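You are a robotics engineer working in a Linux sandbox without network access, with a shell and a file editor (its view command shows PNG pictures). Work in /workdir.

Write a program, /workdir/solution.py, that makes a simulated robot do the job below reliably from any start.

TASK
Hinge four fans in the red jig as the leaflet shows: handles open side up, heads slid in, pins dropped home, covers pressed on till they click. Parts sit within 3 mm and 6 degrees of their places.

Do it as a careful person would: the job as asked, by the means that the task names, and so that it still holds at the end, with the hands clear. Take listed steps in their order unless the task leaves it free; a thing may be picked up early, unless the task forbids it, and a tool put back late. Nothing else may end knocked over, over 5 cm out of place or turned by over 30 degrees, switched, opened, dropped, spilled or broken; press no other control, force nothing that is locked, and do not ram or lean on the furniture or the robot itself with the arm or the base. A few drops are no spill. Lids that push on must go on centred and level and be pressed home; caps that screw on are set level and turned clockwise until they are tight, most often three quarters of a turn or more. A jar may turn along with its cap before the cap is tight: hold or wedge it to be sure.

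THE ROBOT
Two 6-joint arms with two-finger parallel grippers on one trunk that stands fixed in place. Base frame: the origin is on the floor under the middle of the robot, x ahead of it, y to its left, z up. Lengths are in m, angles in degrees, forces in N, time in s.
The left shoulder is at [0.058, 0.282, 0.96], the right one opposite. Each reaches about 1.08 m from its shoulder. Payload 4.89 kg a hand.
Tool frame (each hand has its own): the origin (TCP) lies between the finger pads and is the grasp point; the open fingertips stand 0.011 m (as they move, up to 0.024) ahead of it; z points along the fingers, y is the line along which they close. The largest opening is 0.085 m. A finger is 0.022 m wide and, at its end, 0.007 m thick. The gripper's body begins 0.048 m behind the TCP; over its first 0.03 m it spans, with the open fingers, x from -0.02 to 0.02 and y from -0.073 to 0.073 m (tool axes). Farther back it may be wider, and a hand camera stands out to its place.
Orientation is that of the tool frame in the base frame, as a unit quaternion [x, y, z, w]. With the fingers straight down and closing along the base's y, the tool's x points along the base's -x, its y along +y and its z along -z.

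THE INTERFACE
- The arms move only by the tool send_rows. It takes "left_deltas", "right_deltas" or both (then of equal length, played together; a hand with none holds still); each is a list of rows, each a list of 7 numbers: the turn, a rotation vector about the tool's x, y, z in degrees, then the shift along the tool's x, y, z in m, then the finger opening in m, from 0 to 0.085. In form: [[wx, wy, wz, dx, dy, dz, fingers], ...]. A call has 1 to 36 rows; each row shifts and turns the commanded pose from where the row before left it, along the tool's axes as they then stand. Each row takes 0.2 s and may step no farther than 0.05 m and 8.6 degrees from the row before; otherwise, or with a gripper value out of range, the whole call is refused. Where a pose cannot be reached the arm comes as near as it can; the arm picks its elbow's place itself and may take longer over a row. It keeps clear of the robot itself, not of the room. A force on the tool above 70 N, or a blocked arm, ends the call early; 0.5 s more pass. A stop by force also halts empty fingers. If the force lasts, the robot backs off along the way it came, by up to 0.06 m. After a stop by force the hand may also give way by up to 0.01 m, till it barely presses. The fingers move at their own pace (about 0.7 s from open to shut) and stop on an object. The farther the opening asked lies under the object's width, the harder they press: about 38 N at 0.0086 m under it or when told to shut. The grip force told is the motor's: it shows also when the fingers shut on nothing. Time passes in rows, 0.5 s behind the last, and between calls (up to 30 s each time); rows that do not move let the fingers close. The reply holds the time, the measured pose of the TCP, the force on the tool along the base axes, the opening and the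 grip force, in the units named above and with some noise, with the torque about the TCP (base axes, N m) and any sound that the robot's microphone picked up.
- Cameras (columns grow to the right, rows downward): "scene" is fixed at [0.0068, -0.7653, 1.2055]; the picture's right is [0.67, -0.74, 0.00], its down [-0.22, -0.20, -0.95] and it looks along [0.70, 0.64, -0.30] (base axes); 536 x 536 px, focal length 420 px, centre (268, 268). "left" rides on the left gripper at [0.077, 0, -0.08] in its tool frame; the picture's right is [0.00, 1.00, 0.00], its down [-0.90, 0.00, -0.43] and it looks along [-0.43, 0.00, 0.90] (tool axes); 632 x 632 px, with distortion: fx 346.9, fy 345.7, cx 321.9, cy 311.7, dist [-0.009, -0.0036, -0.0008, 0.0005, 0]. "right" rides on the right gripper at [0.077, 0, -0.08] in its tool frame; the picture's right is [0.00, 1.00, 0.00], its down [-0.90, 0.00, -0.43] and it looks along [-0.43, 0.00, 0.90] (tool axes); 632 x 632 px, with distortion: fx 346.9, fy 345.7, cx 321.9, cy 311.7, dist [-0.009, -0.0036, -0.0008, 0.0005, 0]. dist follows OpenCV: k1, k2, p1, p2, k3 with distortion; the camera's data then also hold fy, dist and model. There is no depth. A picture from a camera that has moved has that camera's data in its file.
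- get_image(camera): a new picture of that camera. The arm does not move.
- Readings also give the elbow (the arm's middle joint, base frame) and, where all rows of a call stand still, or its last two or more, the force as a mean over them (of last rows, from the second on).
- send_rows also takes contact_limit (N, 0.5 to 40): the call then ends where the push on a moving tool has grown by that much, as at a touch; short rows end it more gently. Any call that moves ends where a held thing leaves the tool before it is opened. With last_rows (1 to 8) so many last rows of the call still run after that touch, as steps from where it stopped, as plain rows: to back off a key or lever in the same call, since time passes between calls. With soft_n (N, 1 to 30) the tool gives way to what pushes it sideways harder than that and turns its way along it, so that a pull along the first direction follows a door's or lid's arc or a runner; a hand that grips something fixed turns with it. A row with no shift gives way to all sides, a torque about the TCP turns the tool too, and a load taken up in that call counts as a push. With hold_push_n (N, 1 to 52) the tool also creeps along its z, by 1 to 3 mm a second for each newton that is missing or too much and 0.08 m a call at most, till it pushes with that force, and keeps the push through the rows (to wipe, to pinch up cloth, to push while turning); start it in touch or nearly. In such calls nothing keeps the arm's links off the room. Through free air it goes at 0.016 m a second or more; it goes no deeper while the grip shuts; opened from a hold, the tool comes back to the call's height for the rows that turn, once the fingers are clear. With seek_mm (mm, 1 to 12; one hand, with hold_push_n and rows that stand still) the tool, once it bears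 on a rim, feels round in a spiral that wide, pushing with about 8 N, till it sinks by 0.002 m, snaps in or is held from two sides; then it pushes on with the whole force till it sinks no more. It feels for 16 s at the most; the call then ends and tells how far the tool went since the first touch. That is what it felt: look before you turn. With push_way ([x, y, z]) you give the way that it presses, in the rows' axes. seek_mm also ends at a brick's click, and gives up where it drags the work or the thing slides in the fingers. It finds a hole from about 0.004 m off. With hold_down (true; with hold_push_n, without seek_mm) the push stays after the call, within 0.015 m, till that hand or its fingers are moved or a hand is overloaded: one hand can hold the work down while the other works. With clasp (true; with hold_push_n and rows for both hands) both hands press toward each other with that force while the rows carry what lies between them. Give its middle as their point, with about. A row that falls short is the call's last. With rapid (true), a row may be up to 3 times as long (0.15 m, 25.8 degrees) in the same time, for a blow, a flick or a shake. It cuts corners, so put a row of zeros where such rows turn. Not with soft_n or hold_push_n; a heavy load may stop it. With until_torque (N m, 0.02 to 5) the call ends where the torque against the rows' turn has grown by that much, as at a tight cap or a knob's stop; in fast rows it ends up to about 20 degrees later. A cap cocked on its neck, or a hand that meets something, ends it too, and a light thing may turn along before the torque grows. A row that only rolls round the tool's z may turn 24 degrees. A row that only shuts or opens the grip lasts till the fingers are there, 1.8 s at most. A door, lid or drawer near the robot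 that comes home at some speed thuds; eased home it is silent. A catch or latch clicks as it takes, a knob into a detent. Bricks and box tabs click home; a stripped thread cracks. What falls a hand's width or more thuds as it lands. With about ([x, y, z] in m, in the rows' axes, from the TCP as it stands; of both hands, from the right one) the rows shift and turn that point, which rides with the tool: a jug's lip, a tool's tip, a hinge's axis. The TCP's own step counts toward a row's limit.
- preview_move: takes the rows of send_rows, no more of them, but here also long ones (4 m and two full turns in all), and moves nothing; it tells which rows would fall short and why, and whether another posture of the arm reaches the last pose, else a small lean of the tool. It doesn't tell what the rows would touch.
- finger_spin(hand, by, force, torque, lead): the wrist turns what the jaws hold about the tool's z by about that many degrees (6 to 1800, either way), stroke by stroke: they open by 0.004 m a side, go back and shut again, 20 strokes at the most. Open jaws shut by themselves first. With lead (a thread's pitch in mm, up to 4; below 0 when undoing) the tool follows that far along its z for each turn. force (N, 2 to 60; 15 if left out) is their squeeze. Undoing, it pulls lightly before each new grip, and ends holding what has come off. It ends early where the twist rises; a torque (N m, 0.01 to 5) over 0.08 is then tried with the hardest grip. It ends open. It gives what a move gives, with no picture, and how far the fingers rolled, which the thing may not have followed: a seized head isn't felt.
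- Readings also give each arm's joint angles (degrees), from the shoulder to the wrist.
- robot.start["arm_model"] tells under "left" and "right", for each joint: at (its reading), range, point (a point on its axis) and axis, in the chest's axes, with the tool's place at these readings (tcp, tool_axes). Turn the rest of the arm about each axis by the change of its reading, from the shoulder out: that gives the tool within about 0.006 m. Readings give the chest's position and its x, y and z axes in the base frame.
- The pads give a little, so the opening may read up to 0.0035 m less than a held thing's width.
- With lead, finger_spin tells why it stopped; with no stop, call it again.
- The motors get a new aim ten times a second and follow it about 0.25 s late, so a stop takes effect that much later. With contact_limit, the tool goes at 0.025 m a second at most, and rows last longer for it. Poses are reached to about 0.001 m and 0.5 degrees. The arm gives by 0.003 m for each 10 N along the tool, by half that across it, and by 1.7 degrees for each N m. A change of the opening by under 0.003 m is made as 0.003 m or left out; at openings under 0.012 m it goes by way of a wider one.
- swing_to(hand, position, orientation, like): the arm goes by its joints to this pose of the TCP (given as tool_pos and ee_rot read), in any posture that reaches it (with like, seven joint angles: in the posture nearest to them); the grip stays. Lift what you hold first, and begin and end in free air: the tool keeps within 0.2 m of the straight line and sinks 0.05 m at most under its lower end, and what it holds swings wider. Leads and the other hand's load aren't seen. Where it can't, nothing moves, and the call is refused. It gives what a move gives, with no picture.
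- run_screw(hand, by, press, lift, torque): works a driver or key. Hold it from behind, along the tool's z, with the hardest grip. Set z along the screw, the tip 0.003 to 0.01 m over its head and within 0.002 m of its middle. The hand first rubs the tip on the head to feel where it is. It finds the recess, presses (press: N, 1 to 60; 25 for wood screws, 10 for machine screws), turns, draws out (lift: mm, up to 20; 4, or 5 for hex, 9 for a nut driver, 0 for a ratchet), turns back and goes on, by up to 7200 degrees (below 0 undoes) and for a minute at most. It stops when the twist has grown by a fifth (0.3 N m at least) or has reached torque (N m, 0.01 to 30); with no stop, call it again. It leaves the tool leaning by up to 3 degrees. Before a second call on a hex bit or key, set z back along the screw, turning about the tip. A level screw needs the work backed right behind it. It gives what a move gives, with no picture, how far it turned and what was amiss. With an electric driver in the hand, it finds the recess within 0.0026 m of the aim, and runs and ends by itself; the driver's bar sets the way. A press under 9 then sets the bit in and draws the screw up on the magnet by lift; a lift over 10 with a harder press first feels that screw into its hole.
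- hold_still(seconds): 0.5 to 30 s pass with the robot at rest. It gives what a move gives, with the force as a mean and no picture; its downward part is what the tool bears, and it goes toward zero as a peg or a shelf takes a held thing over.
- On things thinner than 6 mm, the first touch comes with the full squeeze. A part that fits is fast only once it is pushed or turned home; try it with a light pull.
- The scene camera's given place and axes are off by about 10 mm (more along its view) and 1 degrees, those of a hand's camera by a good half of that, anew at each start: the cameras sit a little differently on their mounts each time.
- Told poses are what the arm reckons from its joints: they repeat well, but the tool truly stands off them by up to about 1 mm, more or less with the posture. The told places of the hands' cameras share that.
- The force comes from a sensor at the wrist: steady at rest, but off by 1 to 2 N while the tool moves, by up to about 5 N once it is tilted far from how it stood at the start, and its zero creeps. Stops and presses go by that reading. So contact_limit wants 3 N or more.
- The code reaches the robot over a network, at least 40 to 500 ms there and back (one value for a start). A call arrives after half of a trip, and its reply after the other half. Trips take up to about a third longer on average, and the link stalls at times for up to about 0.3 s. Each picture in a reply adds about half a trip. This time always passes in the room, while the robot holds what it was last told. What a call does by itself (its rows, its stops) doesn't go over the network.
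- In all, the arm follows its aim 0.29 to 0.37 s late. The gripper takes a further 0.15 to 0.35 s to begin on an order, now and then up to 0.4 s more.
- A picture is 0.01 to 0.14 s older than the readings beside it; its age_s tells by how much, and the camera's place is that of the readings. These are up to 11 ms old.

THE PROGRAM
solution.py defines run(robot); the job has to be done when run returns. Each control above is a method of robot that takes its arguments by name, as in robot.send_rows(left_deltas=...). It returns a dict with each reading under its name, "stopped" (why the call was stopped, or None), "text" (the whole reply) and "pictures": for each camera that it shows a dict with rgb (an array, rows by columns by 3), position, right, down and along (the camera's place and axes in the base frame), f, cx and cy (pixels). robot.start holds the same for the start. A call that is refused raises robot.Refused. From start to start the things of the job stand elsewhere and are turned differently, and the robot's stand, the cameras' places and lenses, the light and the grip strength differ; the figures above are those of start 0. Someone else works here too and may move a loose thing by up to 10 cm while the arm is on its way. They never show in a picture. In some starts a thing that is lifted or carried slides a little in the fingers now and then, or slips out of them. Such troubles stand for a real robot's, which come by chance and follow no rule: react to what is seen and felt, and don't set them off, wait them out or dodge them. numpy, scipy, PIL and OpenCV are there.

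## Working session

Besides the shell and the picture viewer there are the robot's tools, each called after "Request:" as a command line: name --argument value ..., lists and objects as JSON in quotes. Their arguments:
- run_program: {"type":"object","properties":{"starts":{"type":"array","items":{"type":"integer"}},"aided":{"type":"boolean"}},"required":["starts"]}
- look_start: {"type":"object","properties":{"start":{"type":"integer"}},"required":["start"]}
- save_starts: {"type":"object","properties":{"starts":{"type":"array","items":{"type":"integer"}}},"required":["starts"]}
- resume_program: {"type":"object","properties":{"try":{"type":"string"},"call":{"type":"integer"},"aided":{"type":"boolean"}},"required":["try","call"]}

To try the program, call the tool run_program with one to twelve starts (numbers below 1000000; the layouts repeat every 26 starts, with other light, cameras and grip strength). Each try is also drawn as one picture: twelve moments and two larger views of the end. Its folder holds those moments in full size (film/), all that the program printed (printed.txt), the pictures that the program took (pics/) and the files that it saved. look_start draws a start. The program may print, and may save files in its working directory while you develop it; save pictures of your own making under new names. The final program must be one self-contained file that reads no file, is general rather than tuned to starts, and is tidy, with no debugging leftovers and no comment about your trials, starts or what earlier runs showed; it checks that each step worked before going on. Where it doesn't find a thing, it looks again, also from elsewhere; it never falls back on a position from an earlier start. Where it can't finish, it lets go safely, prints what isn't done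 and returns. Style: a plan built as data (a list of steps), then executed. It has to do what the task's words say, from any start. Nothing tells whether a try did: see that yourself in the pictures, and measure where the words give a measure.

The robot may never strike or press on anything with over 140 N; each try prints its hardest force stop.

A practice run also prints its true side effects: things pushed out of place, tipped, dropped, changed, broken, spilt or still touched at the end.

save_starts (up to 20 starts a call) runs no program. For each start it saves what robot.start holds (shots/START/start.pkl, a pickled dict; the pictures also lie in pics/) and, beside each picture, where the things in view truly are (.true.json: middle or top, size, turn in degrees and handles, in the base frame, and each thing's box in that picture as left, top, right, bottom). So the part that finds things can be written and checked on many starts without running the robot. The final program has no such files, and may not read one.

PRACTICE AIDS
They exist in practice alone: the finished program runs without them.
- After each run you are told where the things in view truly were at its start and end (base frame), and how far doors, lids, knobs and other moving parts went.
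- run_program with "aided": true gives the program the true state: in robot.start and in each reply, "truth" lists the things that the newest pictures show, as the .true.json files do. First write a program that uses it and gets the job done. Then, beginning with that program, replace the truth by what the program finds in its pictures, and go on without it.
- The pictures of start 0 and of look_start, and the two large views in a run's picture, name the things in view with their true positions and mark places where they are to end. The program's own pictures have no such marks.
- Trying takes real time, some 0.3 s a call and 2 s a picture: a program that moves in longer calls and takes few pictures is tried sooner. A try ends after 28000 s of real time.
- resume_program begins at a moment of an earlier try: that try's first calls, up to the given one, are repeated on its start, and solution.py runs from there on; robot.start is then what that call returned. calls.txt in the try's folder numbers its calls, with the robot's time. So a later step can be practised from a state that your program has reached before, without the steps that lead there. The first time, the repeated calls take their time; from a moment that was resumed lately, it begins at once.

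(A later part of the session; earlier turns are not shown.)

```bash
cd /workdir; cat src/g_moves.py
```

```text
# ---------------------------------------------------------------------------- choosing a carry

BACK_OFF, LIFT = 45.0, 30.0     # the straight way onto a part, and up with it
SEAT, SPOT, MEETING = range(3)  # where a carry ends: in the seat, on a free spot of the bench, at the other hand
DETOUR_COSTS = 0.0, 6.0, 15.0
MEETING_POINT = -20, 220, 165

Take = namedtuple('Take', 'cost arm part start hold')
End = namedtuple('End', 'cost sort pose')
Drag = namedtuple('Drag', 'cost arm tool way on_top')


def tightness(spare, room):
    """A cost that grows as reach and room run short, endless where they run out."""
    spare, room = np.maximum(spare, 0), np.maximum(room, 0)
    cost = 1.5 * np.exp(-spare / 15) + 10 * np.exp(-spare / 2) + 3 * np.exp(-room / 2.5) + 10 * np.exp(-room / 0.6)
    return np.where((spare > 0) & (room > 0), cost, np.inf)


def strain(arm, tools, balls, obstacles, most_lean=78):
    """For each tool pose the cost of coming to it along the fingers and of leaving it upwards."""
    spare, room = np.zeros((2, len(tools)))
    stages = tools, tools @ shift(z=-BACK_OFF), shift(z=LIFT) @ tools
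    able = leaning(tools) < most_lean
    spare[able] = np.min([arm.posture(poses[able]).spare for poses in stages], 0)
    able = spare > 0
    for poses in stages[:2]:
        found = arm.clearance(poses[able], balls, obstacles)
        room[able] = found if poses is tools else np.minimum(room[able], found)
        able = room > 0
    return tightness(spare, room) + (leaning(tools) / 35) ** 2 + (1 + tools[:, 0, 0]) / 8


def strains(arm, tools, gaps, obstacles):
    """The same for a table of tool poses with an opening for each column."""
    costs = np.zeros(tools.shape[:2])
    for gap in set(gaps):
        same = gaps == gap
        costs[:, same] = strain(arm, tools[:, same].reshape(-1, 4, 4), hand_balls(gap), obstacles).reshape(len(tools), -1)
    return costs


def tools_at(poses, holds):
    """A table of tool poses, a row for each pose of the part and a column for each hold; and the widths."""
    return np.reshape(poses, (-1, 1, 4, 4)) @ np.array([hold.pose for hold in holds]), np.array([hold.width for hold in holds])


def drop_height(kind, seat, hold):
    """How far above its seat a part has to be let go for the fingertips to stay off the handle."""
    lowest = apply(seat @ hold.pose, hold.tips)[:, 2].min()
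    return max(POCKET_FLOOR + HANDLE_TOP + 1 - lowest, 0) if kind.most_drop else 0.0


@cache
def clashes(hold, kind):
    """While one hand has the part by this hold: the cost of each of the kind's holds for the other."""
    boxes = [box.moved(hold.pose) for play in (0, PLAY) for box in hand_boxes(hold.width + play)]
    facing = np.array([other.pose[:3, 2] @ hold.pose[:3, 2] < 0.25 for other in kind.holds])
    balls, room = np.array([other.sweep for other in kind.holds])[facing], np.zeros(len(facing))
    room[facing] = room_round(balls[..., :3], balls[..., 3], boxes)
    return tightness(np.inf, room - 1)


def ways_to_take(arms, part, fixed, neighbours):
    """For each arm and each way to come at the part, the cost of every hold.

    None may pinch a neighbour too, and those like one that has missed the part cost more.
    """
    ways, obstacles = [], fixed + neighbours + part.boxes()
    doubts = np.array([sum((hold.width == miss.width) + 3 * (hold is miss) for miss in part.missed) for hold in part.holds])
    shut = np.array([hold.balls() for hold in part.holds])
    for start in part.starts():
        tools, widths = tools_at(start.pose, part.holds)
        points = apply(start.pose, shut[..., :3].reshape(-1, 3)).reshape(len(shut), -1, 3)
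        extra = np.where(room_round(points, shut[..., 3], neighbours) > 0.3, start.dislike + doubts, np.inf)
        ways += [(arm, start, strains(arm, tools, widths + start.play, obstacles)[0] + extra) for arm in arms]
        if len(ways) == len(arms) and min(costs.min() for _, _, costs in ways) < 1.5:
            break
    return ways


def fingertips_at(spots):
    """Tool poses, turned and leaning in many ways, with the middle of the shut fingertips at each spot."""
    turns = grid(yaw=range(0, 360, 30))[:, None] @ grid(roll=both_ways(15, 28) + [0], pitch=(0, 20, -20)) @ DOWN
    return np.array([shift(*spot) @ turns @ shift(z=-fingertip(0)) for spot in spots]).reshape(-1, 4, 4)


def shifting_tools(part, way, on_top):
    """Tool poses from which the shut fingertips move the part along the way: on top of it, or close behind it."""
    points, balls = apply(part.pose, part.hull), hand_balls(0)
    if on_top:
        tops = points[points[:, 2] > points[:, 2].max() - 2]
        tools = fingertips_at(tops[np.linspace(0, len(tops) - 1, 5).astype(int)] + 1.5 * Z)
        tools = (tools[:, None] @ grid((0, 8, -8), (0, 4.5, -4.5))).reshape(-1, 4, 4)
    else:
        back, side = -unit(way), unit(np.cross(way, Z))
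        rear = ((points - part.centre) @ back)[np.abs((points - part.centre) @ side) < 12].max()
        tools = fingertips_at([part.centre + (rear + gap) * back + aside * side
                               for gap in (6, 9, 12, 15) for aside in (0, 5, -5)])
        tools[:, 2, 3] += points[:, 2].min() + 1 - (apply(tools, balls[:, :3])[..., 2] - balls[:, 3]).min(1)
    room = room_round(apply(tools, balls[:, :3]), balls[:, 3], part.boxes())
    return tools[(room > 1 - on_top) & (room < 5)]


def best_drag(arms, part, obstacles):
    """How to move a part into freer room, or None. Drawing it and pushing it are favoured by turns."""
    points, balls, choices = apply(part.pose, part.hull), hand_balls(0), []
    walls = [box for box in obstacles if box.corners[:, 2].max() > points[:, 2].min() + 1.5]
    ways = np.vstack([arc(NONE, length, 72)[0] for length in (9, 15, 30, 50, 80)])
    room = np.array([room_round(points + share * ways[:, None], 0.0, walls) for share in np.linspace(0, 1, 12)])
    free = (room.min(0) > min(room[0, 0], 1) - 1) & (points[:, 0].min() + ways[:, 0] > BENCH_EDGE + 40)
    overhead = room_round(part.centre + 45 * Z + ways[:, None], 20.0, walls)
    costs = np.where(free, np.linalg.norm(ways, axis=1) / 20 - room[-1] - overhead / 2, np.inf)
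    for on_top in (True, False):
        fitting = np.where(part.slides(ways) | (not on_top), costs, np.inf) + 8 * (on_top == part.drags % 2)
        for index in np.argsort(fitting)[:40:4]:
            tools = shifting_tools(part, ways[index], on_top)
            tools = np.random.default_rng(0).permutation(tools)[:1000]
            for arm in arms * (len(tools) > 0):
                along = [strain(arm, shift(*share * ways[index]) @ tools, balls, obstacles) for share in (0, 0.5, 1)]
                totals = np.max(along, 0) + fitting[index]
                choices.append(Drag(totals.min(), arm, tools[totals.argmin()], ways[index], on_top))
    return min((drag for drag in choices if drag.cost < np.inf), key=lambda drag: drag.cost, default=None)


class Ways:
    """The ways of a kind of part to one seat: straight there, or taken anew from the bench or the other hand."""

    def __init__(self, arms, kind, seat, obstacles):
        self.arms, self.kind, self.seat, self.obstacles = arms, kind, seat, obstacles
        self.ends, self.tables, self.rest = [], [], {}
        self.allow_more()

    def other(self, arm):
        return self.arms[arm is self.arms[0]]

    def poses(self, sort):
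        """The poses of the part at which a carry of this sort may end."""
        kind = self.kind
        if sort == SEAT:
            return self.seat @ grid(yaw=kind.spins)
        if sort == MEETING:
            turns = Rotation.random(1200, random_state=0).as_rotvec(degrees=True)
            return shift(*MEETING_POINT) @ frames(np.c_[0 * turns, turns]) @ shift(*-np.array(kind.middle))
        poses = shift(20, 260) @ grid(span(135, 27), span(216, 27), yaw=range(0, 360, 30)) @ kind.rests[0]
        points = apply(poses, kind.hull)
        room = room_round(points, 0.0, [box for box in self.obstacles if box.corners[:, 2].max() > 1])
        poses = poses[(room > 16) & (points[..., 0].min(1) > BENCH_EDGE + 50)]
        return np.random.default_rng(0).permutation(poses)[:250]

    def table(self, sort, arm, holds, fall=0.0):
        """The cost of being there: a row for each end of this sort, a column for each hold."""
        kind, (tools, widths) = self.kind, tools_at(self.ends[sort], holds)
        if sort == SPOT:
            far = np.linalg.norm((self.ends[sort] - self.seat)[:, :2, 3], axis=1, keepdims=True)
            return strains(arm, shift(z=fall) @ tools, widths + PLAY, self.obstacles) + far / 400
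        if sort == SEAT:
            drops = np.array([drop_height(kind, self.seat, hold) for hold in holds])
            lifts = np.array([shift(z=drop + 3 * (drop > 0)) for drop in drops])
            costs = [strains(arm, move @ tools, widths + PLAY, self.obstacles) for move in (lifts, kind.entry)]
            return np.max(costs, 0) + np.abs(kind.spins)[:, None] / 50 + np.maximum(drops - kind.most_drop, 0) ** 2 / 2 + np.where(drops > 1.3 * kind.most_drop, np.inf, 0)
        # At a meeting each arm keeps to its own side.
        costs, facing = np.full(tools.shape[:2], np.inf), -arm.side * tools[..., 1, 2] > 0.45
        body = hand_balls(OPEN)[hand_balls(OPEN)[:, 3] > 20]
        middle = Box((-900, 0, 0), (900, -arm.side * 900, 900), shift(y=MEETING_POINT[1] - arm.side * 50))
        costs[facing] = strain(arm, tools[facing], body, self.obstacles + [UNSEEN, middle], 100) / 3
        return costs

    def onward(self, sort, arm, holds):
        """The cost of all that follows, for the same rows and columns."""
        if sort == SEAT:
            return 0.0
        if sort == SPOT:
            anew = np.hstack([self.tables[sort][each] + self.rest[each] for each in self.arms])
            return anew.min(1, keepdims=True) + DETOUR_COSTS[sort]
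        anew = self.tables[sort][self.other(arm)] + self.rest[self.other(arm)]
        return np.stack([(anew + clashes(hold, self.kind)).min(1) for hold in holds], 1) + DETOUR_COSTS[sort]

    def allow_more(self):
        """Reckon with one more sort of end, and find anew what each hold costs from its grip to the seat."""
        sort, holds = len(self.ends), self.kind.holds
        self.ends.append(self.poses(sort))
        self.tables.append({arm: self.table(sort, arm, holds) for arm in self.arms})
        for _ in range(sort + 1):
            totals = {arm: np.vstack([tables[arm] + self.onward(k, arm, holds) for k, tables in enumerate(self.tables)])
                      for arm in self.arms}
            self.rest = {arm: totals[arm].min(0) + [hold.dislike for hold in holds] for arm in self.arms}

    def cheapest(self, choices):
        """The best of the choices, with more sorts of end allowed as long as they may pay. None if all are endless."""
        best = min(choices(), key=lambda choice: choice.cost)
        if len(self.ends) <= MEETING and best.cost > DETOUR_COSTS[len(self.ends)] * 1.3 + 4:
            self.allow_more()
            return self.cheapest(choices)
        return best if best.cost < np.inf else None

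    def best_take(self, parts, fixed, neighbours):
        """Which of the parts to take next, and how. The nearest goes first, so that none is carried over another."""
        nearest = min(apart(part.pose, self.seat)[0] for part in parts)
        ways = [(part, arm, start, costs + (apart(part.pose, self.seat)[0] - nearest) / 80) for part in parts
                for arm, start, costs in ways_to_take(self.arms, part, fixed, neighbours(part)) if costs.min() < np.inf]

        def choices():
            for part, arm, start, costs in ways:
                totals = costs + self.rest[arm]
                yield Take(totals.min(), arm, part, start, part.holds[totals.argmin()])

        return self.cheapest(choices) if ways else None

    def best_end(self, arm):
        """Where to bring the part as the arm now holds it."""
        def choices():
            for sort, poses in enumerate(self.ends):
                totals = (self.table(sort, arm, [arm.hold], fall=4) + self.onward(sort, arm, [arm.hold]))[:, 0]
                yield End(totals.min(), sort, poses[totals.argmin()])

        return self.cheapest(choices)

    def best_handover(self, giver):
        """How the other hand best takes the part that the giver holds out."""
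        arm, part = self.other(giver), giver.load
        nearest = np.abs(self.ends[MEETING] - part.pose)[:, :3, :3].sum((1, 2)).argmin()
        totals = self.tables[MEETING][arm][nearest] + self.rest[arm] + clashes(giver.hold, self.kind)
        if totals.min() < np.inf:
            return Take(totals.min(), arm, part, Start(part.pose, PLAY, 0.0), part.holds[totals.argmin()])
        return None
```

```bash
cd /workdir; cat src/h_job.py src/i_run.py
```

```text
# ---------------------------------------------------------------------------- the job

JIG_VIEWS = (300, 0, 0), (270, 0, 30), (260, 45, 10), (250, -40, -12), (260, -45, 30), (250, -90, 5), (250, -130, 10)
SURVEY_VIEWS = (0.15, -0.25, 0, 5), (-0.15, 0.25, 0, -10), (0.5, 0, -30, 15), (-0.5, 0, 30, -15), (0, 0.9, 0, 0), (0, -0.9, 0, 0)
SEARCH_VIEWS = (0, -20), (0, 15), (70, 8), (-70, 8), (140, 0), (-140, 0), (35, -5), (-35, -5)


class Job:
    """What is known of the bench, and the steps that the arms can take there."""

    def __init__(self, robot):
        self.arms = self.right, self.left = Arm(robot, 'right'), Arm(robot, 'left')
        self.fixed, self.parts, self.done = [], [], set()
        self.random = np.random.default_rng(0)

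    def part_boxes(self, margin=0.0, but=None):
        return [box for part in self.parts if part is not but and not part.lost for box in part.boxes(margin)]

    def things(self, but=None):
        """What lies on the bench."""
        return self.fixed + self.part_boxes(but=but or self.right.load or self.left.load)

    def obstacles(self, arm):
        """What an arm has to keep clear of."""
        others = [box for other in self.arms if other is not arm for box in other.boxes()]
        return self.fixed + self.part_boxes(but=arm.load) + others

    def loose(self, kind):
        return [part for part in self.parts if isinstance(part, kind) and part.lane is None and not part.lost]

    def mounted(self, kind, lane):
        return next((part for part in self.parts if isinstance(part, kind) and part.lane == lane), None)

    def seat(self, kind, lane):
        """Where the part of this kind belongs in the lane."""
        if not all(self.mounted(earlier, lane) for earlier in KINDS[:KINDS.index(kind)]):
            raise Trouble('the lane is not ready for it')
        return shift(0, lane, POCKET_FLOOR) if kind is Handle else self.mounted(Handle, lane).pose @ kind.seat

    def lose(self, part, reason):
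        """Note that a part is not where it was thought to be. Gives the trouble to raise."""
        self.done -= {step for step in self.done if step[1:] == (type(part), part.lane)}
        part.lane, part.lost, part.searches = None, True, 0
        return Trouble(f'the {part.name} {reason}')

    def make_way(self, arm):
        for other in self.arms:
            if other is not arm and other.load is None and not sits(other.pose, other.home, 20, 20):
                other.travel(other.home, self.obstacles(other))

    def go(self, arm, goal, detours=()):
        """Take one arm to the goal, with the other out of its way."""
        self.make_way(arm)
        arm.travel(goal, self.obstacles(arm), detours)
        if arm.load is not None:
            self.check_grip(arm)

    # ------------------------------------------------------------------------ looking round

    def look_from(self, arm, pose):
        """A list of the picture from this pose; empty if there is no room for the hand there."""
        self.make_way(arm)
        arm.gap, obstacles = OPEN, self.obstacles(arm)
        if arm.clearance(pose[None], arm.bulk(), obstacles + [UNSEEN])[0] < ROOM or not arm.route(pose, obstacles):
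            return []
        self.go(arm, pose)
        return [arm.look()]

    def park(self):
        for arm in self.arms:
            arm.travel(arm.home, self.things())

    def find_jig(self):
        views = []
        for x, y in ((620, -170), (640, -400), (640, 60), (500, -170)):
            views += self.look_from(self.right, shift(x, y, 360) @ pointing())
            jig = spot_jig(views)
            if jig is not None:
                for arm in self.arms:
                    arm.reckon_from(jig)
                self.fixed = SURROUNDINGS + JIG.solids + BOLTS
                return
        raise Trouble('the jig is not to be seen')

    def measure_jig(self, name):
        arm, views = getattr(self, name), []
        arm.look()
        for nearer in (0, 30):
            for distance, yaw, tilt in JIG_VIEWS:
                target = np.array([20, arm.side * 50, 10])
                views += self.look_from(arm, arm.viewpoint(target, distance - nearer, arm.side * yaw, tilt))
            if calibrate(arm, views):
                return
        raise Trouble(f'the {name} camera does not show the jig well')

    def arm_over(self, y):
        return self.left if y > LANES[0] + 60 else self.right

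    def survey(self, kind):
        """Find the parts of a kind where they are laid out, from more places and farther afield while some lack."""
        x, y, half_x, half_y = kind.supply
        arm, views, found = self.arm_over(y), [], []
        for count, (dx, dy, yaw, tilt) in enumerate(SURVEY_VIEWS):
            target = np.array([x + dx * half_x, y + dy * half_y, kind.height])
            views += self.look_from(arm, arm.viewpoint(target, kind.distance, yaw, tilt))
            if len(views) >= 2:
                wider = 100 * (count > 2)
                found = find_parts(kind, views, (x, y, half_x + wider, half_y + wider))[:len(LANES)]
                if len(found) == len(LANES):
                    break
        self.fixed = self.fixed + kind.stands(found)
        missing = [kind(shift(x, y, kind.height)) for _ in LANES[len(found):]]
        self.parts += found + missing
        for part in missing:
            self.lose(part, 'is not with the others')

    def see(self, part, *views, slack=None, screens=()):
        """Bring the part's pose up to date. One picture changes nothing about a faint part, nor a doubtful one about a mounted part."""
        if part.is_faint and len(views) == 1:
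            return
        found = part.refitted(views, self.part_boxes(0.5, part) + JIG.screens + list(screens), slack)
        if part.lane is not None and len(views) == 1 and found.score < part.good:
            return
        if found.score > 0.8 * part.good:
            part.pose = found.pose
        elif found.count >= 20 * len(views):
            raise self.lose(part, 'is not where it was')

    def see_seated(self, part, lane, *views):
        self.see(part, *views, slack=part.seated_slack)
        if not part.sits_in(self.seat(type(part), lane)):
            raise self.lose(part, 'does not lie in its seat')

    def look_round(self, target, distance, follow_up=True):
        """Look at a place from several sides: note which parts are gone from there, and find those that are lost.

        One that is found off to the side counts only once it has been found again from close by.
        """
        arm, views = self.arm_over(target[1]), []
        for yaw, tilt in SEARCH_VIEWS:
            if len(views) < 5:
                views += self.look_from(arm, arm.viewpoint(target, distance, yaw, tilt))
        if len(views) < 3:
            return
        nearest_first = sorted(self.parts, key=lambda part: np.linalg.norm(part.centre - target))
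        for part in nearest_first:
            if not part.lost and np.linalg.norm(part.centre - target) < 0.55 * distance:
                with suppress(Trouble):
                    if part.lane is None:
                        self.see(part, *views)
                    elif not self.mounted(Pin, part.lane):
                        self.see_seated(part, part.lane, *views)
        lost = [part for part in nearest_first if part.lost]
        for kind in KINDS * 2:
            for part in [part for part in lost if part.lost and isinstance(part, kind)]:
                known = [other for other in self.parts if not other.lost]
                pose = find_stray(part, views, target, known, self.fixed, self.random)
                if pose is None:
                    break
                part.pose, part.lost, part.astray = part.plainest(pose), False, True
        for part in lost * follow_up:
            if not part.lost and np.linalg.norm((part.centre - target)[:2]) > 0.2 * part.distance:
                part.lost = True
                self.look_round(np.r_[part.centre[:2], target[2]], part.distance, False)

    def search(self, part):
        """Look for a lost part round the place where it was last known, then farther and farther off."""
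        step, last = 100 * part.cell, part.centre[:2]
        places = product(np.arange(BENCH_EDGE + step / 2, 230, step), span(500, step))
        part.searches += 1
        for x, y in [last] + sorted(places, key=lambda place: np.linalg.norm(place - last)):
            if part.lost:
                self.look_round(np.array([max(x, BENCH_EDGE + 50), y, 15]), part.distance)

    def find_lost(self, kind):
        """Search for every part that is lost, and once more for one of this kind if no other is left."""
        for part in self.parts * 2:
            if part.lost and part.searches < 1 + (isinstance(part, kind) and not self.loose(kind)):
                self.search(part)

    # ------------------------------------------------------------------------ handling

    def back_off(self, arm, opening, distance=BACK_OFF):
        """Open the fingers and draw them back."""
        arm.load = None
        arm.set_fingers(opening)
        arm.slide(arm.drawn_in(arm.aim @ shift(z=-distance)), rest=2)

    def let_go(self, arm, distance=BACK_OFF):
        if arm.load.most_drop:
            arm.set_fingers(arm.hold.width + 2)
        self.back_off(arm, arm.hold.width + PLAY, distance)

    def grip(self, take, giver=None):
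        """Come to the part, see it once more, and shut the fingers on it."""
        arm, part, hold, planned = take.arm, take.part, take.hold, take.part.pose
        arm.gap = opening = hold.width + take.start.play
        self.go(arm, take.start.pose @ hold.pose @ shift(z=-BACK_OFF - 20 * bool(giver)))
        if giver is None:
            self.see(part, arm.look())
        else:
            self.see(part, arm.look(), slack=(2, 2, 2, 1, 1, 1), screens=giver.boxes())
        if not sits(part.pose, planned, 5, 8):
            raise Trouble(f'the {part.name} has moved')
        tool = part.pose @ inverse(planned) @ take.start.pose @ hold.pose
        untouched = arm.slide(tool @ shift(z=-28)) and arm.slide(tool, step=5, rest=1, contact_limit=8)
        if sits(arm.aim, tool, 3.5, 3):
            # For a thin part, the fingertips feel their way down to what it lies on.
            deeper = shift(z=-4.5) @ tool
            if untouched and hold.shallow and arm.clearance(deeper[None], hand_balls(opening), self.things(part))[0] < -1:
                arm.slide(deeper, step=1, rest=1, contact_limit=3)
            arm.set_fingers(hold.width - 9)
            if arm.has_grip() and 0.75 * hold.width < arm.width < opening - min(take.start.play - 1.5, 6):
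                arm.load, arm.hold, arm.taken_at = part, Hold(hold.pose @ inverse(tool) @ arm.aim, hold.width), tool
                return
        self.back_off(arm, opening)
        part.missed.append(hold)
        raise self.lose(part, 'did not come between the fingers')

    def check_grip(self, arm):
        arm.load.pose = arm.pose @ inverse(arm.hold.pose)
        if not arm.has_grip():
            raise Trouble(f'the {arm.load.name} has slipped out of the fingers')

    def take(self, take, seat):
        """Grip the part, lift it and see how it sits in the fingers."""
        arm, part = take.arm, take.part
        self.grip(take)
        lean = twist(inverse(part.pose) @ take.start.pose)[3]
        if sits(part.pose, seat, 22, 20):
            arm.slide(shift(part.entry[0, 3]) @ arm.aim, step=4, contact_limit=8)
        if not arm.slide(shift(z=LIFT) @ arm.aim, step=10, rest=2):
            raise Trouble(f'the {part.name} did not come up with the hand')
        self.measure_load(arm, arm.look(), lean)

    def measure_load(self, arm, view, lean=0.0):
        """Find how the part now sits between the pads. It may have slid down; taken with a lean, it may be askew."""
        self.check_grip(arm)
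        part, closing = arm.load, view.tool[:3, 1]
        if part.is_faint:
            return
        ahead = unit(np.cross(closing, Z))
        pads = view.tool @ shift(z=fingertip(arm.width) - 8)
        pads[:3, :3] = np.column_stack([ahead, closing, np.cross(ahead, closing)])
        aside, pitch = part.creep
        slack = [aside, 0.5, 4, 1.5, pitch, 1]
        moves = grid(span(aside, aside), z=np.arange(-part.holds[0].width - 8, 4, 1.5), pitch=span(3 * pitch, 0.6 * pitch))
        if abs(lean) > 3:
            slack[1], slack[3] = 2, 5
            moves = grid(span(3, 3), span(4, 1), span(6, 2), span(abs(lean), abs(lean) / 10), span(4, 4))
        pivot = inverse(part.pose) @ pads
        guesses = part.pose, hunt(part.shape, part.pose, [view], pivot @ moves @ inverse(pivot))
        fits = [fit(part.shape, guess, [view], slack, (5, 3, 2, 1.5, 1.5), pivot=inverse(guess) @ pads) for guess in guesses]
        found = fits[int(fits[1].score * fits[1].count > 1.12 * fits[0].score * fits[0].count)]
        if found.score > 0.5:
            arm.hold, part.pose = Hold(inverse(found.pose) @ view.tool, arm.hold.width), found.pose
        elif not part.shiny:
            raise Trouble(f'the {part.name} is not to be seen in the fingers')

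    def carry(self, arm, pose, detours=()):
        """Bring the load to the pose and see how it is then held. Gives the picture."""
        self.go(arm, pose @ arm.hold.pose, [np.array(detour) @ arm.hold.pose for detour in detours])
        view = arm.look()
        self.measure_load(arm, view)
        return view

    def ease(self, arm, pose, force=6.0):
        """Move the load gently to the pose, or until it touches. Gives the way that is left."""
        way = unit((pose - arm.load.pose)[:3, 3])
        arm.slide(pose @ arm.hold.pose, step=4, rest=1, contact_limit=force)
        self.check_grip(arm)
        return (pose - arm.load.pose)[:3, 3] @ way

    def set_down(self, arm, pose):
        self.carry(arm, shift(z=14) @ pose)
        self.ease(arm, shift(z=-1.5) @ pose)
        arm.load.pose = pose
        self.let_go(arm)

    def hand_over(self, giver, pose, ways):
        self.carry(giver, pose)
        take = ways.best_handover(giver)
        if take is None:
            raise Trouble(f'the other hand cannot get at the {giver.load.name}')
        self.grip(take, giver)
        self.let_go(giver, BACK_OFF + 25)
        self.measure_load(take.arm, take.arm.look())
        return take.arm

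    def bear_down(self, arm, tool, force, start, way=NONE):
        """Come down from start above the tool pose with the fingers shut, press and move along the way.

        Gives the height above the pose that was reached.
        """
        arm.gap, arm.heard = 0.0, ''
        self.go(arm, shift(z=start) @ tool)
        arm.slide(shift(z=-5) @ tool, step=3, contact_limit=4)
        arm.slide(shift(*way) @ arm.aim, step=4, rest=9, hold_push_n=force, push_way=list(map(float, -tool[2, :3])))
        height = arm.pose[2, 3] - tool[2, 3]
        arm.slide(arm.drawn_in(shift(*way + BACK_OFF * Z) @ tool), rest=2)
        return height

    def press(self, point, force, start, way=NONE):
        """Press down on a point and move along the way. Gives the arm and the height reached."""
        tools = np.array([shift(*point) @ pointing(yaw, tilt) @ shift(-8 * (tilt > 0), 0, -fingertip(0))
                          for yaw in (0, 40, -40) for tilt in (0, 8, 16, 24)])
        costs = np.array([strain(arm, shift(z=start) @ tools, hand_balls(0), self.things())
                          + 2 * sits(arm.pose, arm.home, 20, 20) for arm in self.arms])
        row, column = np.unravel_index(costs.argmin(), costs.shape)
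        return self.arms[row], self.bear_down(self.arms[row], tools[column], force, start, way)

    def push(self, arm, tool, way):
        """Come down to the tool pose with the fingers shut, and move along the way unless something holds them up."""
        arm.gap = 0.0
        self.go(arm, shift(z=20) @ tool)
        arm.slide(tool, step=3, rest=1, contact_limit=4)
        arm.slide(shift(*way) @ arm.aim, step=3, rest=1, contact_limit=6)
        arm.slide(arm.drawn_in(shift(z=BACK_OFF) @ arm.aim), rest=2)

    def drag(self, part):
        """Move a part that cannot be gripped towards freer room, if there is a way. It then has to be found again."""
        drag = best_drag(self.arms, part, self.things(part))
        part.drags += 1
        if drag is None:
            return
        if drag.on_top:
            self.bear_down(drag.arm, drag.tool, 5, 20, drag.way)
        else:
            self.push(drag.arm, drag.tool, drag.way)
        part.pose = shift(*drag.way) @ part.pose
        raise self.lose(part, 'had to be moved into the open')

    def put_down(self, arm):
        """Lower the load as it is held, where it was taken or on the nearest free place, and let it go."""
        if np.linalg.norm((arm.pose - arm.taken_at)[:2, 3]) > 10:
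            balls, here = arm.bulk(), arm.aim.copy()
            here[:2, 3] = 0
            lowest = (apply(here, balls[:, :3])[:, 2] - balls[:, 3]).min()
            tools = grid(np.arange(-100, 160, 20), span(480, 20), [14 - lowest]) @ here
            costs = strain(arm, tools, balls + (0, 0, 0, 8), self.things(), 120)
            costs += np.linalg.norm((tools - arm.aim)[:, :2, 3], axis=1) / 100
            if costs.min() < np.inf and arm.route(tools[costs.argmin()], self.obstacles(arm)):
                arm.play(arm.route(tools[costs.argmin()], self.obstacles(arm)), rest=2)
        if arm.has_grip():
            arm.slide(shift(z=-LIFT - 10) @ arm.aim, step=4, rest=1, contact_limit=5)

    def recover(self):
        """After a step that failed: free the hands. What they held has to be found again."""
        for arm in self.arms:
            if arm.load is not None:
                arm.set_fingers(arm.gap)
                if arm.has_grip():
                    self.put_down(arm)
                arm.load.pose = arm.pose @ inverse(arm.hold.pose)
                self.lose(arm.load, 'was let go')
                self.let_go(arm)

    # ------------------------------------------------------------------------ mounting a part

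    def insert(self, arm, seat):
        """Move the load along its legs into the seat. If it jams, take it out again and give False."""
        part, passed = arm.load, [arm.aim]
        drop = drop_height(part, seat, arm.hold)
        for leg in part.legs:
            offset = shift(z=max(drop - leg.offset[2, 3], 0) if drop else 0) @ leg.offset
            if self.ease(arm, offset @ seat, leg.force) > leg.short:
                for pose in passed[::-1]:
                    arm.slide(pose, step=6, rest=1)
                self.check_grip(arm)
                return False
            passed.append(arm.aim)
        return True

    def seat_load(self, arm, end, lane):
        """Hold the part before its seat, measure both in one picture, put it in and let it go."""
        part, handle = arm.load, self.mounted(Handle, lane)
        spin = inverse(self.seat(type(part), lane)) @ end
        for nudge in part.nudges:
            view = self.carry(arm, part.entry @ end, part.detours(part.entry @ end))
            if handle is None:
                seen = fit(JIG, ORIGIN, [view], (1, 1, 0.5, 0.1, 0.1, 0.2), (3, 2, 1.5), self.part_boxes(1.0)).pose
            else:
                seen = ORIGIN
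                self.see(handle, view)
            seat = seen @ self.seat(type(part), lane)
            if self.insert(arm, seat @ spin @ shift(*nudge)):
                self.let_go(arm)
                part.pose = seat
                return
        raise Trouble(f'the {part.name} does not go in')

    def choose(self, kind, seat):
        """Which part to take for the seat, one that is astray first, and its ways there."""
        loose = self.loose(kind)
        for stray in [part for part in loose if part.astray] + [None] * any(not part.astray for part in loose):
            if stray and len(stray.missed) >= 3 * (stray.drags + 1):
                self.drag(stray)
            ways = Ways(self.arms, kind, seat, self.things(stray))
            take = ways.best_take([stray] if stray else [part for part in loose if not part.astray], self.fixed,
                                  lambda part: self.part_boxes(but=part))
            if take:
                return ways, take
            if stray and stray.drags < 6:
                self.drag(stray)
        raise Trouble(f'no loose {kind.name} is within reach')

    def bring(self, kind, lane):
        """Get a loose part into its seat, taking it anew on the way if need be. Gives the part and the arm."""
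        seat = self.seat(kind, lane)
        for _ in range(5):
            ways, take = self.choose(kind, seat)
            self.take(take, seat)
            arm, end = take.arm, ways.best_end(take.arm)
            for _ in range(2):
                if end and end.sort == MEETING:
                    arm = self.hand_over(arm, end.pose, ways)
                    end = ways.best_end(arm)
            if not end or end.sort == MEETING:
                raise Trouble(f'the {kind.name} cannot be brought to the lane as it is held')
            if end.sort == SEAT:
                self.seat_load(arm, end.pose, lane)
                return take.part, arm
            self.set_down(arm, end.pose)
        raise Trouble(f'no {kind.name} gets to the lane')

    def mount(self, kind, lane):
        """Bring a part of the kind into its seat in the lane, unless one has fallen there, and see that it lies well."""
        self.find_lost(kind)
        seat = self.seat(kind, lane)
        part = next((part for part in self.loose(kind) if part.sits_in(seat)), None)
        if part is None:
            part, arm = self.bring(kind, lane)
            if kind is not Pin:
                view = arm.look()
                if kind is not Handle:
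                    self.see(self.mounted(Handle, lane), view)
                self.see_seated(part, lane, view)
        part.lane, part.astray = lane, False

    def press_home(self, kind, lane):
        """Press a pin until it is flush, or a cover until it clicks."""
        part, seat = self.mounted(kind, lane), self.seat(kind, lane)
        if part is None:
            raise Trouble(f'no {kind.name} lies in the lane')
        short = (inverse(part.pose) @ seat)[0, 3]
        for force in kind.forces:
            if kind is Cover and short > 1.6:
                self.press(part.pose[:3, 3], 5, kind.press_from, (short + 3) * X)
            short = 2.0
            arm, height = self.press(seat[:3, 3], force, kind.press_from)
            if kind is Pin:
                view = arm.look()
                self.see(self.mounted(Handle, lane), view)
                home = height < 1.5 and Pin.shows_flush(view, self.seat(kind, lane))
            else:
                home = 'snap' in arm.heard or 'click' in arm.heard
            if home:
                part.pose = seat
                return
        raise self.lose(part, 'does not go home')


# ---------------------------------------------------------------------------- the plan

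LOOKING = [
    (Job.find_jig,),
    (Job.measure_jig, 'right'), (Job.survey, Pin), (Job.survey, Head),
    (Job.measure_jig, 'left'), (Job.survey, Cover), (Job.survey, Handle),
]
MOUNTING = [
    *[(Job.mount, Handle, lane) for lane in LANES[::-1]],
    *[(Job.mount, Head, lane) for lane in LANES],
    *[(action, Pin, lane) for lane in LANES for action in (Job.mount, Job.press_home)],
    *[(action, Cover, lane) for lane in LANES[::-1] for action in (Job.mount, Job.press_home)],
]
PLAN = LOOKING + MOUNTING + [(Job.park,)]
TRIES = 14


def run(robot):
    """Take the first step that is not done and has a try to spare, until none is left. Mount nothing unseen."""
    job, tries, reasons = Job(robot), Counter(), {}
    while steps := [step for step in PLAN if step not in job.done and tries[step] < TRIES
                    and (step not in MOUNTING or job.done >= set(LOOKING))]:
        step = action, *arguments = steps[0]
        tries[step] += 1
        try:
            action(job, *arguments)
            job.done.add(step)
        except (Trouble, robot.Refused) as trouble:
            reasons[step] = trouble
            with suppress(Trouble, robot.Refused):
                job.recover()
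    for step in PLAN:
        if step not in job.done:
            print('Not done:', *[getattr(word, '__name__', word) for word in step], '-', reasons.get(step, 'not reached'))
```

```bash
cd /workdir; cat src/e_parts.py
```

```text
# ---------------------------------------------------------------------------- the parts

PLAY = 10.0     # the fingers open this much wider than a part

Leg = namedtuple('Leg', 'offset force short')       # of the way into a seat: how hard, and how short it may stop
Start = namedtuple('Start', 'pose play dislike')    # a part is gripped as if it lay in this pose


@dataclass(eq=False)
class Hold:
    """The tool's pose in the frame of a part, and the part's width between the pads."""
    pose: np.ndarray
    width: float
    dislike: float = 0.0
    shallow: bool = False

    @property
    def tips(self):
        """The corners of the fingertips in the tool frame."""
        return np.array([(x, y, fingertip(self.width)) for x in (-PAD, PAD) for y in (-self.width / 2, self.width / 2)])

    def balls(self, play=0.0, back=0.0):
        """Balls in the part's frame that fill the hand, opened by the play and drawn back."""
        balls = hand_balls(self.width + play)
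        return np.c_[apply(self.pose @ shift(z=-back), balls[:, :3]), balls[:, 3]]

    @cached_property
    def sweep(self):
        """The same as the hand comes in and shuts."""
        return np.vstack([self.balls(), self.balls(PLAY), self.balls(PLAY, 25)])


def holds(places, width, depths, tilts):
    """Grips from above across the y axis of each place, with the pads' lowest corner at each depth under it."""
    found = []
    for place, (rank, depth), tilt, flip in product(places, enumerate(depths), sorted(set(tilts)), (0, 180)):
        sine, cosine = abs(np.sin(np.radians(tilt))), np.cos(np.radians(tilt))
        inset = min(PAD, depth / max(2 * sine, 1e-6))
        tips = shift(np.sign(tilt) * (inset - PAD), 0, (depth - inset * sine) / cosine - fingertip(width))
        pose = place @ pointing(0, tilt) @ tips @ turn(Z, flip)
        found.append(Hold(pose, width, 3 * rank + (place[0, 3] / 28) ** 2, depth < 3))
    return found


def both_ways(*angles):
    return [sign * angle for angle in angles for sign in (1, -1)]


def bar(x, y, start, end, radius):
    """Distance from a round-ended bar along x, below zero inside."""
    return np.hypot(x - np.clip(x, start, end), y) - radius


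def lattice(shape, step):
    return np.vstack([box.lattice(step) for box in shape.solids])


class Part:
    """A part in the pose in which it was last seen. Each kind of part tells:

    marks, face, size, turns  light and dark marks on a level face, its middle and size, the turns to try
    supply, height, stand     where such parts are laid out (x, y, half sizes), how high, and on what
    distance, slack, good     from how far to look, how far a guess may be off, the score of a true fit
    cue, cell, outline        for one astray: the layer in which it stands out, how finely to look, its edges
    twins, perches            the turns that leave it looking alike, and how it may come to lie on a handle
    middle, rests, holds      its middle, how it lies on the bench (the usual way first), how it is gripped
    seat, spins, most_drop    its place on the handle, the turns that suit it, from how high it may fall in
    entry, legs, nudges       from where it goes in, along which way, and the shifts to try if it jams
    tolerance                 how far off its seat it may then lie, along and about the axes
    """
    stand, perches, spins, most_drop, creep = (), (), (0,), 0.0, (3.0, 5.0)
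    cue, cell, twins, seated_slack, shiny, is_faint = 'pale', 2.5, grid(roll=(0, 180)), None, False, False
    nudges = (0, 0), (0, 0), (0, 0.8), (0, -0.8), (0.8, 0), (-0.8, 0)

    def __init__(self, pose):
        self.pose, self.lane, self.missed = pose, None, []
        self.astray, self.lost, self.searches, self.drags = False, False, 0, 0

    def boxes(self, margin=0.0):
        return [box.moved(self.pose, margin) for box in self.shape.solids]

    @property
    def centre(self):
        return apply(self.pose, self.middle)

    @classmethod
    def fitted(cls, pose, views, screens=(), slack=None):
        """The fit from this pose or, if that is poor, from the likeliest one close by."""
        pivot = levelled(pose, cls.middle)
        found = fit(cls.shape, pose, views, slack or cls.slack, screens=screens, pivot=pivot)
        if found.score > cls.good:
            return found
        near = hunt(cls.shape, pose, views, pivot @ grid(span(4.5, 1.5), span(4.5, 1.5), yaw=span(6, 2)) @ inverse(pivot))
        again = fit(cls.shape, near, views, slack or cls.slack, screens=screens, pivot=pivot)
        return again if again.merit > found.merit else found

    def refitted(self, views, screens, slack):
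        return self.fitted(self.pose, views, screens, slack)

    @classmethod
    def stands(cls, parts):
        """Boxes round what the parts are laid out on."""
        return [box.moved(part.pose) for part in parts for box in cls.stand]

    @staticmethod
    def is_genuine(pose, views, seats):
        """Whether edges that fit this pose are truly those of such a part."""
        return True

    def slides(self, ways):
        """Along which of the ways the part follows a finger that bears on it."""
        return True

    def plainest(self, pose):
        """Of the poses that are the same for such a part, the one to go by."""
        return pose

    def starts(self):
        """Ways to come at the part, the plainest first."""
        return [Start(self.pose @ turn(Z, spin), play, abs(spin) / 50 + (play < PLAY))
                for play in (PLAY, 4.0) for spin in self.spins]

    def sits_in(self, seat):
        """Whether the part lies in the seat, if perhaps not yet pressed home."""
        face = shift(*self.face)
        return all(np.abs(twist(inverse(seat @ face) @ self.pose @ face)) < self.tolerance)

    def detours(self, end):
        """Ways to the end over the jig, as lists of poses: lengthwise, so that a fall does not upset the part."""
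        if abs(self.pose[1, 3] - end[1, 3]) < 70:
            return []
        quarter = 90 * np.sign(wrap(heading(self.pose) - heading(end)) or 1)
        return [[shift(y=y - end[1, 3]) @ end @ turn(Z, sign * quarter)
                 for y in (np.clip(self.pose[1, 3], -230, 230), end[1, 3])] for sign in (1, -1)]


class Handle(Part):
    name = 'handle'
    shape = outline = handle_shape()
    twins = np.array([turn(axis, 180) for axis in (NONE, X, Y, Z)])
    hull, middle = lattice(shape, 14), (0, 0, HANDLE_TOP / 2)
    face, size, turns = (0, 0, HANDLE_TOP), 62, range(0, 360, 5)
    supply, height = (80, 370, 230, 200), 0.0
    distance, slack, good = 320, (3, 3, 0.7, 0.3, 0.3, 4), 0.75
    rests = ORIGIN, shift(z=10.5) @ turn(X, 90)
    holds = (holds(grid((-24, 0, 22), z=[HANDLE_TOP - 8]), 21, (12, 5), both_ways(0, 12, 24, 33, 41, 48))
             + holds(grid((-24, 0, 22), z=[HANDLE_TOP / 2], roll=(90, -90)), HANDLE_TOP, (6, 1), both_ways(0, 20, 40))
             + holds(grid((-24, 0, 22), z=[8], roll=[180]), 21, [8], both_ways(0, 20, 40)))
    seat, tolerance, entry = ORIGIN, (1.8, 1.8, 1.8, 2, 2, 2), shift(z=24)
    legs = Leg(shift(z=15), 10, 2), Leg(shift(z=-1), 10, 7.5)

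    @staticmethod
    def marks(x, y):
        top, hole = bar(x, y, -46, 46, 10.5), bar(x, y, HINGE_X, HINGE_X, 3.9)
        return np.select([hole < 0, (np.abs(x + 18) < 33) & (np.abs(y) < 4.3), top < 0, top < 4], [-3, -1.2, 1, -0.4])

    def refitted(self, views, screens, slack):
        """One that is astray is taken to lie the other way up where the pictures clearly say so."""
        same = super().refitted(views, screens, slack)
        if not self.astray:
            return same
        over = self.fitted(self.pose @ about(self.middle, turn(X, 180)), views, screens, slack)
        return over if over.score > same.score - 0.03 and over.merit > same.merit + 12 * len(views) else same

    def starts(self):
        """Beyond the reach of a square grip the hand leans sideways, and the jaws roll the handle square."""
        point = np.add(self.middle, 4 * self.pose[2, :3])
        return super().starts() + [Start(self.pose @ about(point, turn(X, lean)), PLAY + 0.55 * abs(lean), (lean / 12) ** 2)
                                   for lean in both_ways(7, 13, 18, 23, 28, 33)]


class Head(Part):
    name = 'head'
    shape = outline = head_shape()
    twins = np.array([spin @ flip for spin in grid(pitch=range(0, 360, 30)) for flip in Part.twins])
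    hull, middle = lattice(shape, 14), (0, 0, 0)
    face, size, turns = LUG_HOLE, 22, range(0, 360, 15)
    supply, height = (20, -320, 170, 150), 32.0
    stand = [Box((-68, -50, -32), (60, 50, -26)), Box((-50, -4, -32), (-34, 13, -8))]
    distance, slack, good = 280, (3, 3, 1, 0.5, 2, 8), 0.6
    rests = shift(z=DRUM) @ turn(Y, -24.4), shift(z=27.5) @ turn(X, 90), shift(z=DRUM)
    holds = (holds(grid(pitch=range(-180, 180, 9)) @ shift(z=10), 55, (12, 3), [0])
             + holds(grid(pitch=(0, 45, 90, 135)) @ turn(X, 90) @ shift(z=21), 2 * DRUM, [8], both_ways(0, 25))
             + holds(grid(pitch=(0, 45, 90, 135)) @ turn(X, -90) @ shift(z=21), 2 * DRUM, [8], both_ways(0, 25)))
    seat, tolerance = shift(HINGE_X - LUG_HOLE[0], -LUG_HOLE[1], 19.3), (1.4, 1.4, 1.8, 4, 4, 4)
    entry = shift(24, 0, 20)
    legs = Leg(shift(24, 0, 12), 6, 2), Leg(shift(24, 0, 0.5), 6, 1.5), Leg(shift(-3, 0, 0.5), 5, 4.2)

    @staticmethod
    def marks(x, y):
        lug, hole = bar(x, y, 0, 12, 7.0), np.hypot(x, y)
        return np.select([hole < 2.2, hole < 3.4, lug < 0, (lug < 7) & (x < 6)], [-14, 0, 1, -0.25])

    @classmethod
    def fitted(cls, pose, views, screens=(), slack=None):
        swung = hunt(cls.shape, pose, views, about(LUG_HOLE, grid(yaw=span(30, 1.5))))
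        fits = [super(Head, cls).fitted(guess, views, screens, slack) for guess in (pose, swung)]
        return max(fits, key=lambda found: found.score)

    def detours(self, end):
        """Behind the handles, over the rails."""
        return [[shift(8, np.clip(self.pose[1, 3], -215, 215) - end[1, 3]) @ end, shift(8) @ end]]


class Pin(Part):
    name, shape, outline = 'pin', pin_shape('grey'), pin_shape('streak')
    cue, cell, shiny = 'steel', 1.25, True
    perches = [(shift(z=10), grid(z=np.arange(-10, 20))),
               (shift(2, 0, 2) @ turn(Y, 90), grid(span(1, 1), span(6, 1.5), np.arange(-10, 7, 2), span(45, 5)))]
    hull, middle = lattice(shape, 4), (0, 0, -PIN_LENGTH / 2)
    face, size, turns = NONE, 10, [0]
    supply, height = (-125, 0, 70, 200), 36.0
    stand = [Box((-21, -16, -36), (21, 16, -18))]
    distance, slack, good = 210, (2, 2, 0.7, 1, 1, 1), 0.45
    rests = shift(z=3.5) @ turn(Y, -87), shift(z=PIN_LENGTH)
    holds = (holds([shift(z=-1.25)], 7, (13.5, 6, 2), both_ways(0, 8, 16, 30))
             + holds([shift(z=-2.5) @ turn(Y, 90)], 7, (5, 1.8), (0, 15, 28, 40, 52))
             + holds(grid(z=(-2.5, -9), pitch=[90]), 7, [0.7], [0])
             + holds(grid(z=(-15.5, -20, -25, -33), pitch=[90]), 4, (1.2, 0.3), both_ways(0, 10, 20))
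             + holds(grid(y=(0, 5, -5, 8, -8), z=[-16], pitch=[90]) @ turn(Z, 90), PIN_LENGTH, [0.5], [0])
             + holds(grid(z=[-16], pitch=[90]) @ turn(Z, 90), PIN_LENGTH, [0.8], both_ways(4, 8)))
    seat, spins, most_drop = shift(HINGE_X, 0, HANDLE_TOP), sorted(range(-180, 180, 30), key=abs), 18.0
    entry, legs = shift(z=PIN_LENGTH + 7), (Leg(shift(z=PIN_LENGTH + 1.5), 6, 2), Leg(ORIGIN, 5, 2.5))
    nudges = (0, 0), (0, 0), (1.8, 0), (-1.8, 0), (3.6, 0), (-3.6, 0), (0, 1.8), (0, -1.8)
    tolerance, creep, forces, press_from = (2, 2, 20, 8, 8, 360), (0.1, 0.2), (8, 20), 22

    @staticmethod
    def marks(x, y):
        return np.select([np.hypot(x, y) < 3.3, np.hypot(x, y) < 4.5, np.hypot(x, y) < 9], [1, 0, -0.2])

    @property
    def is_faint(self):
        """When it lies, its glint and its shadow blur its outline."""
        return abs(self.pose[2, 2]) < 0.8

    def starts(self):
        """In a tight place the hand leans a little about the shank."""
        return super().starts() + [Start(self.pose @ turn(Z, spin), 4.0, 2.0) for spin in both_ways(7, 12, 20)]

    @classmethod
    def stands(cls, parts):
        """The block lies along the row of pins."""
        x, y, _ = max((a.centre - b.centre for a, b in product(parts, parts)), key=np.linalg.norm, default=Y)
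        along = turn(Z, np.degrees(np.arctan2(y, x)))
        return [box.moved(shift(*part.pose[:3, 3]) @ along) for part in parts for box in cls.stand]

    @staticmethod
    def is_genuine(pose, views, seats):
        """Shadows, print, white rims and empty holes have such outlines too. A standing pin shows steel on top only."""
        stands, cue = pose[2, 2] > 0.8, 'steel' if pose[2, 3] > 12 else 'glint'
        points = apply(pose, np.outer(np.linspace(-1, 2 - PIN_LENGTH, 1 if stands else 15), Z))
        steel = []
        for view in views:
            pixels = view.project(points[None])
            worth = sample(view.layer(cue), pixels) * (stands | (sample(view.layer('red'), pixels) < 225))
            steel += list(worth[0, view.shows(points)])
        return sum(steel) > 0.3 * len(steel) and all(apart(pose, seat)[0] > 3.5 for seat in seats)

    @classmethod
    def head_first(cls, pose, views):
        """The pose of a lying pin, turned end for end if the pictures show it clearly wider at its tip."""
        axis, wider = apply(pose, np.outer(span(PIN_LENGTH / 2 + 3, 0.5), Z) + cls.middle), 0
        for view in views:
            side = unit(np.cross(pose[:3, 2], axis - view.pose[:3, 3]))
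            steel = sample(view.layer('steel'), view.project(axis + np.multiply.outer(both_ways(2.8, 5.5), side)))
            wider = wider + view.shows(axis) * (steel[:2].mean(0) - steel[2:].mean(0)) / len(views)
        wider = uniform_filter(wider, 3)
        return pose @ about(cls.middle, turn(X, 180 * (wider[:15].max() > wider[-15:].max() + 0.1)))

    def slides(self, ways):
        """Drawn sideways, it rolls out from under the finger."""
        return np.abs(unit(ways) @ unit(self.pose[:3, 2] * (1, 1, 0))) > 0.9

    def plainest(self, pose):
        """The pin is round, so its x axis is set upwards when it lies and ahead when it stands."""
        x, y, _ = pose[0 if abs(pose[2, 2]) > 0.9 else 2, :3]
        return pose @ turn(Z, np.degrees(np.arctan2(y, x)))

    @staticmethod
    def shows_flush(view, seat):
        """Whether the hole at the seat is filled by a pin's head, with nothing lying round it."""
        points = apply(seat, np.array([arc(NONE, radius, 36)[0] for radius in (0.8, 1.6, 2.4, 6.5)]))
        grey, shown = sample(view.layer('grey'), view.project(points)), view.shows(points)
        if not shown[:-1].all():
            return False
        inside, round_it = grey[:-1], grey[-1, shown[-1]]
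        white = np.median(round_it)
        return np.percentile(inside, 20) > 0.42 * white and round_it.min() > 0.7 * white

    def detours(self, end):
        """Along the front of the jig and up beside the lane, never over a handle's open slot."""
        beside = 0.0 if abs(end[1, 3]) < 90 else np.sign(end[1, 3]) * 172
        places = [(-85, self.pose[1, 3]), (-85, beside)] * int(self.pose[0, 3] < -66) + [(35, beside)]
        return [[shift(*np.subtract(place, end[:2, 3])) @ end for place in places]]


class Cover(Part):
    name = 'cover'
    shape = outline = cover_shape()
    perches = [(shift(z=2), grid(span(42, 3), span(12, 2), yaw=span(24, 3))),
               *[(shift(y=30) @ turn(Z, yaw), grid(span(42, 6), span(51, 3), yaw=span(15, 3))) for yaw in (60, 90, 120)]]
    hull, middle = lattice(shape, 14), (0, 0, -1.5)
    face, size, turns = NONE, 68, range(-90, 90, 5)
    supply, height = (-80, 330, 110, 180), 17.0
    stand = [Box((-48, -34, -17), (48, 34, -11)), Box((-48, -34, -17), (-28, 34, -3)), Box((28, -34, -17), (48, 34, -3))]
    distance, slack, good = 300, (3, 3, 0.7, 0.3, 0.3, 4), 0.75
    rests = shift(z=6),
    holds = (holds(grid((-26, 0, 26)), 20.4, (8.5, 5, 2.3), both_ways(0, 10, 22, 35))
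             + holds(grid((-26, 0, 26), z=[-3], roll=[180]), 20.4, (5, 2.3), both_ways(0, 10, 22)))
    seat, tolerance, most_drop = shift(z=HANDLE_TOP + 3), (2, 1.5, 4, 6, 4, 2), 9.0
    seated_slack, forces, press_from = (2, 2, 2, 2, 2, 3), (30, 50), 10
    entry, legs = shift(0, -24, 20), (Leg(shift(z=20), 6, 2), Leg(shift(z=9), 6, 2), Leg(ORIGIN, 4, 2.6))

    @staticmethod
    def marks(x, y):
        top = bar(x, y, -46, 46, 10.3)
        return np.select([top < 0, top < 2, top < 10], [1, 0, -1])

    @staticmethod
    def is_genuine(pose, views, seats):
        """A bare handle has the same outline, but its slot shows dark along the middle."""
        points = apply(pose, [[(x, y, -1.5) for x in both_ways(*range(20, 47, 3))] for y in (0, 6.5, -6.5)])
        ratios = []
        for view in views:
            middle, *sides = sample(view.layer('grey'), view.project(points)) + 1
            ratios += list((middle / np.max(sides, 0))[view.shows(points).all(0)])
        return len(ratios) > 0 and np.percentile(ratios, 25) > 0.78

    def sits_in(self, seat):
        """With its rib in the handle's slot it may lie well short of its place, and can be slid there."""
        return super().sits_in(seat @ shift(np.clip((inverse(seat) @ self.pose)[0, 3], -30, 0)))

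    def plainest(self, pose):
        return pose @ turn(Z, 180 * (pose[:3, 0] @ self.pose[:3, 0] < 0))


KINDS = Handle, Head, Pin, Cover
```

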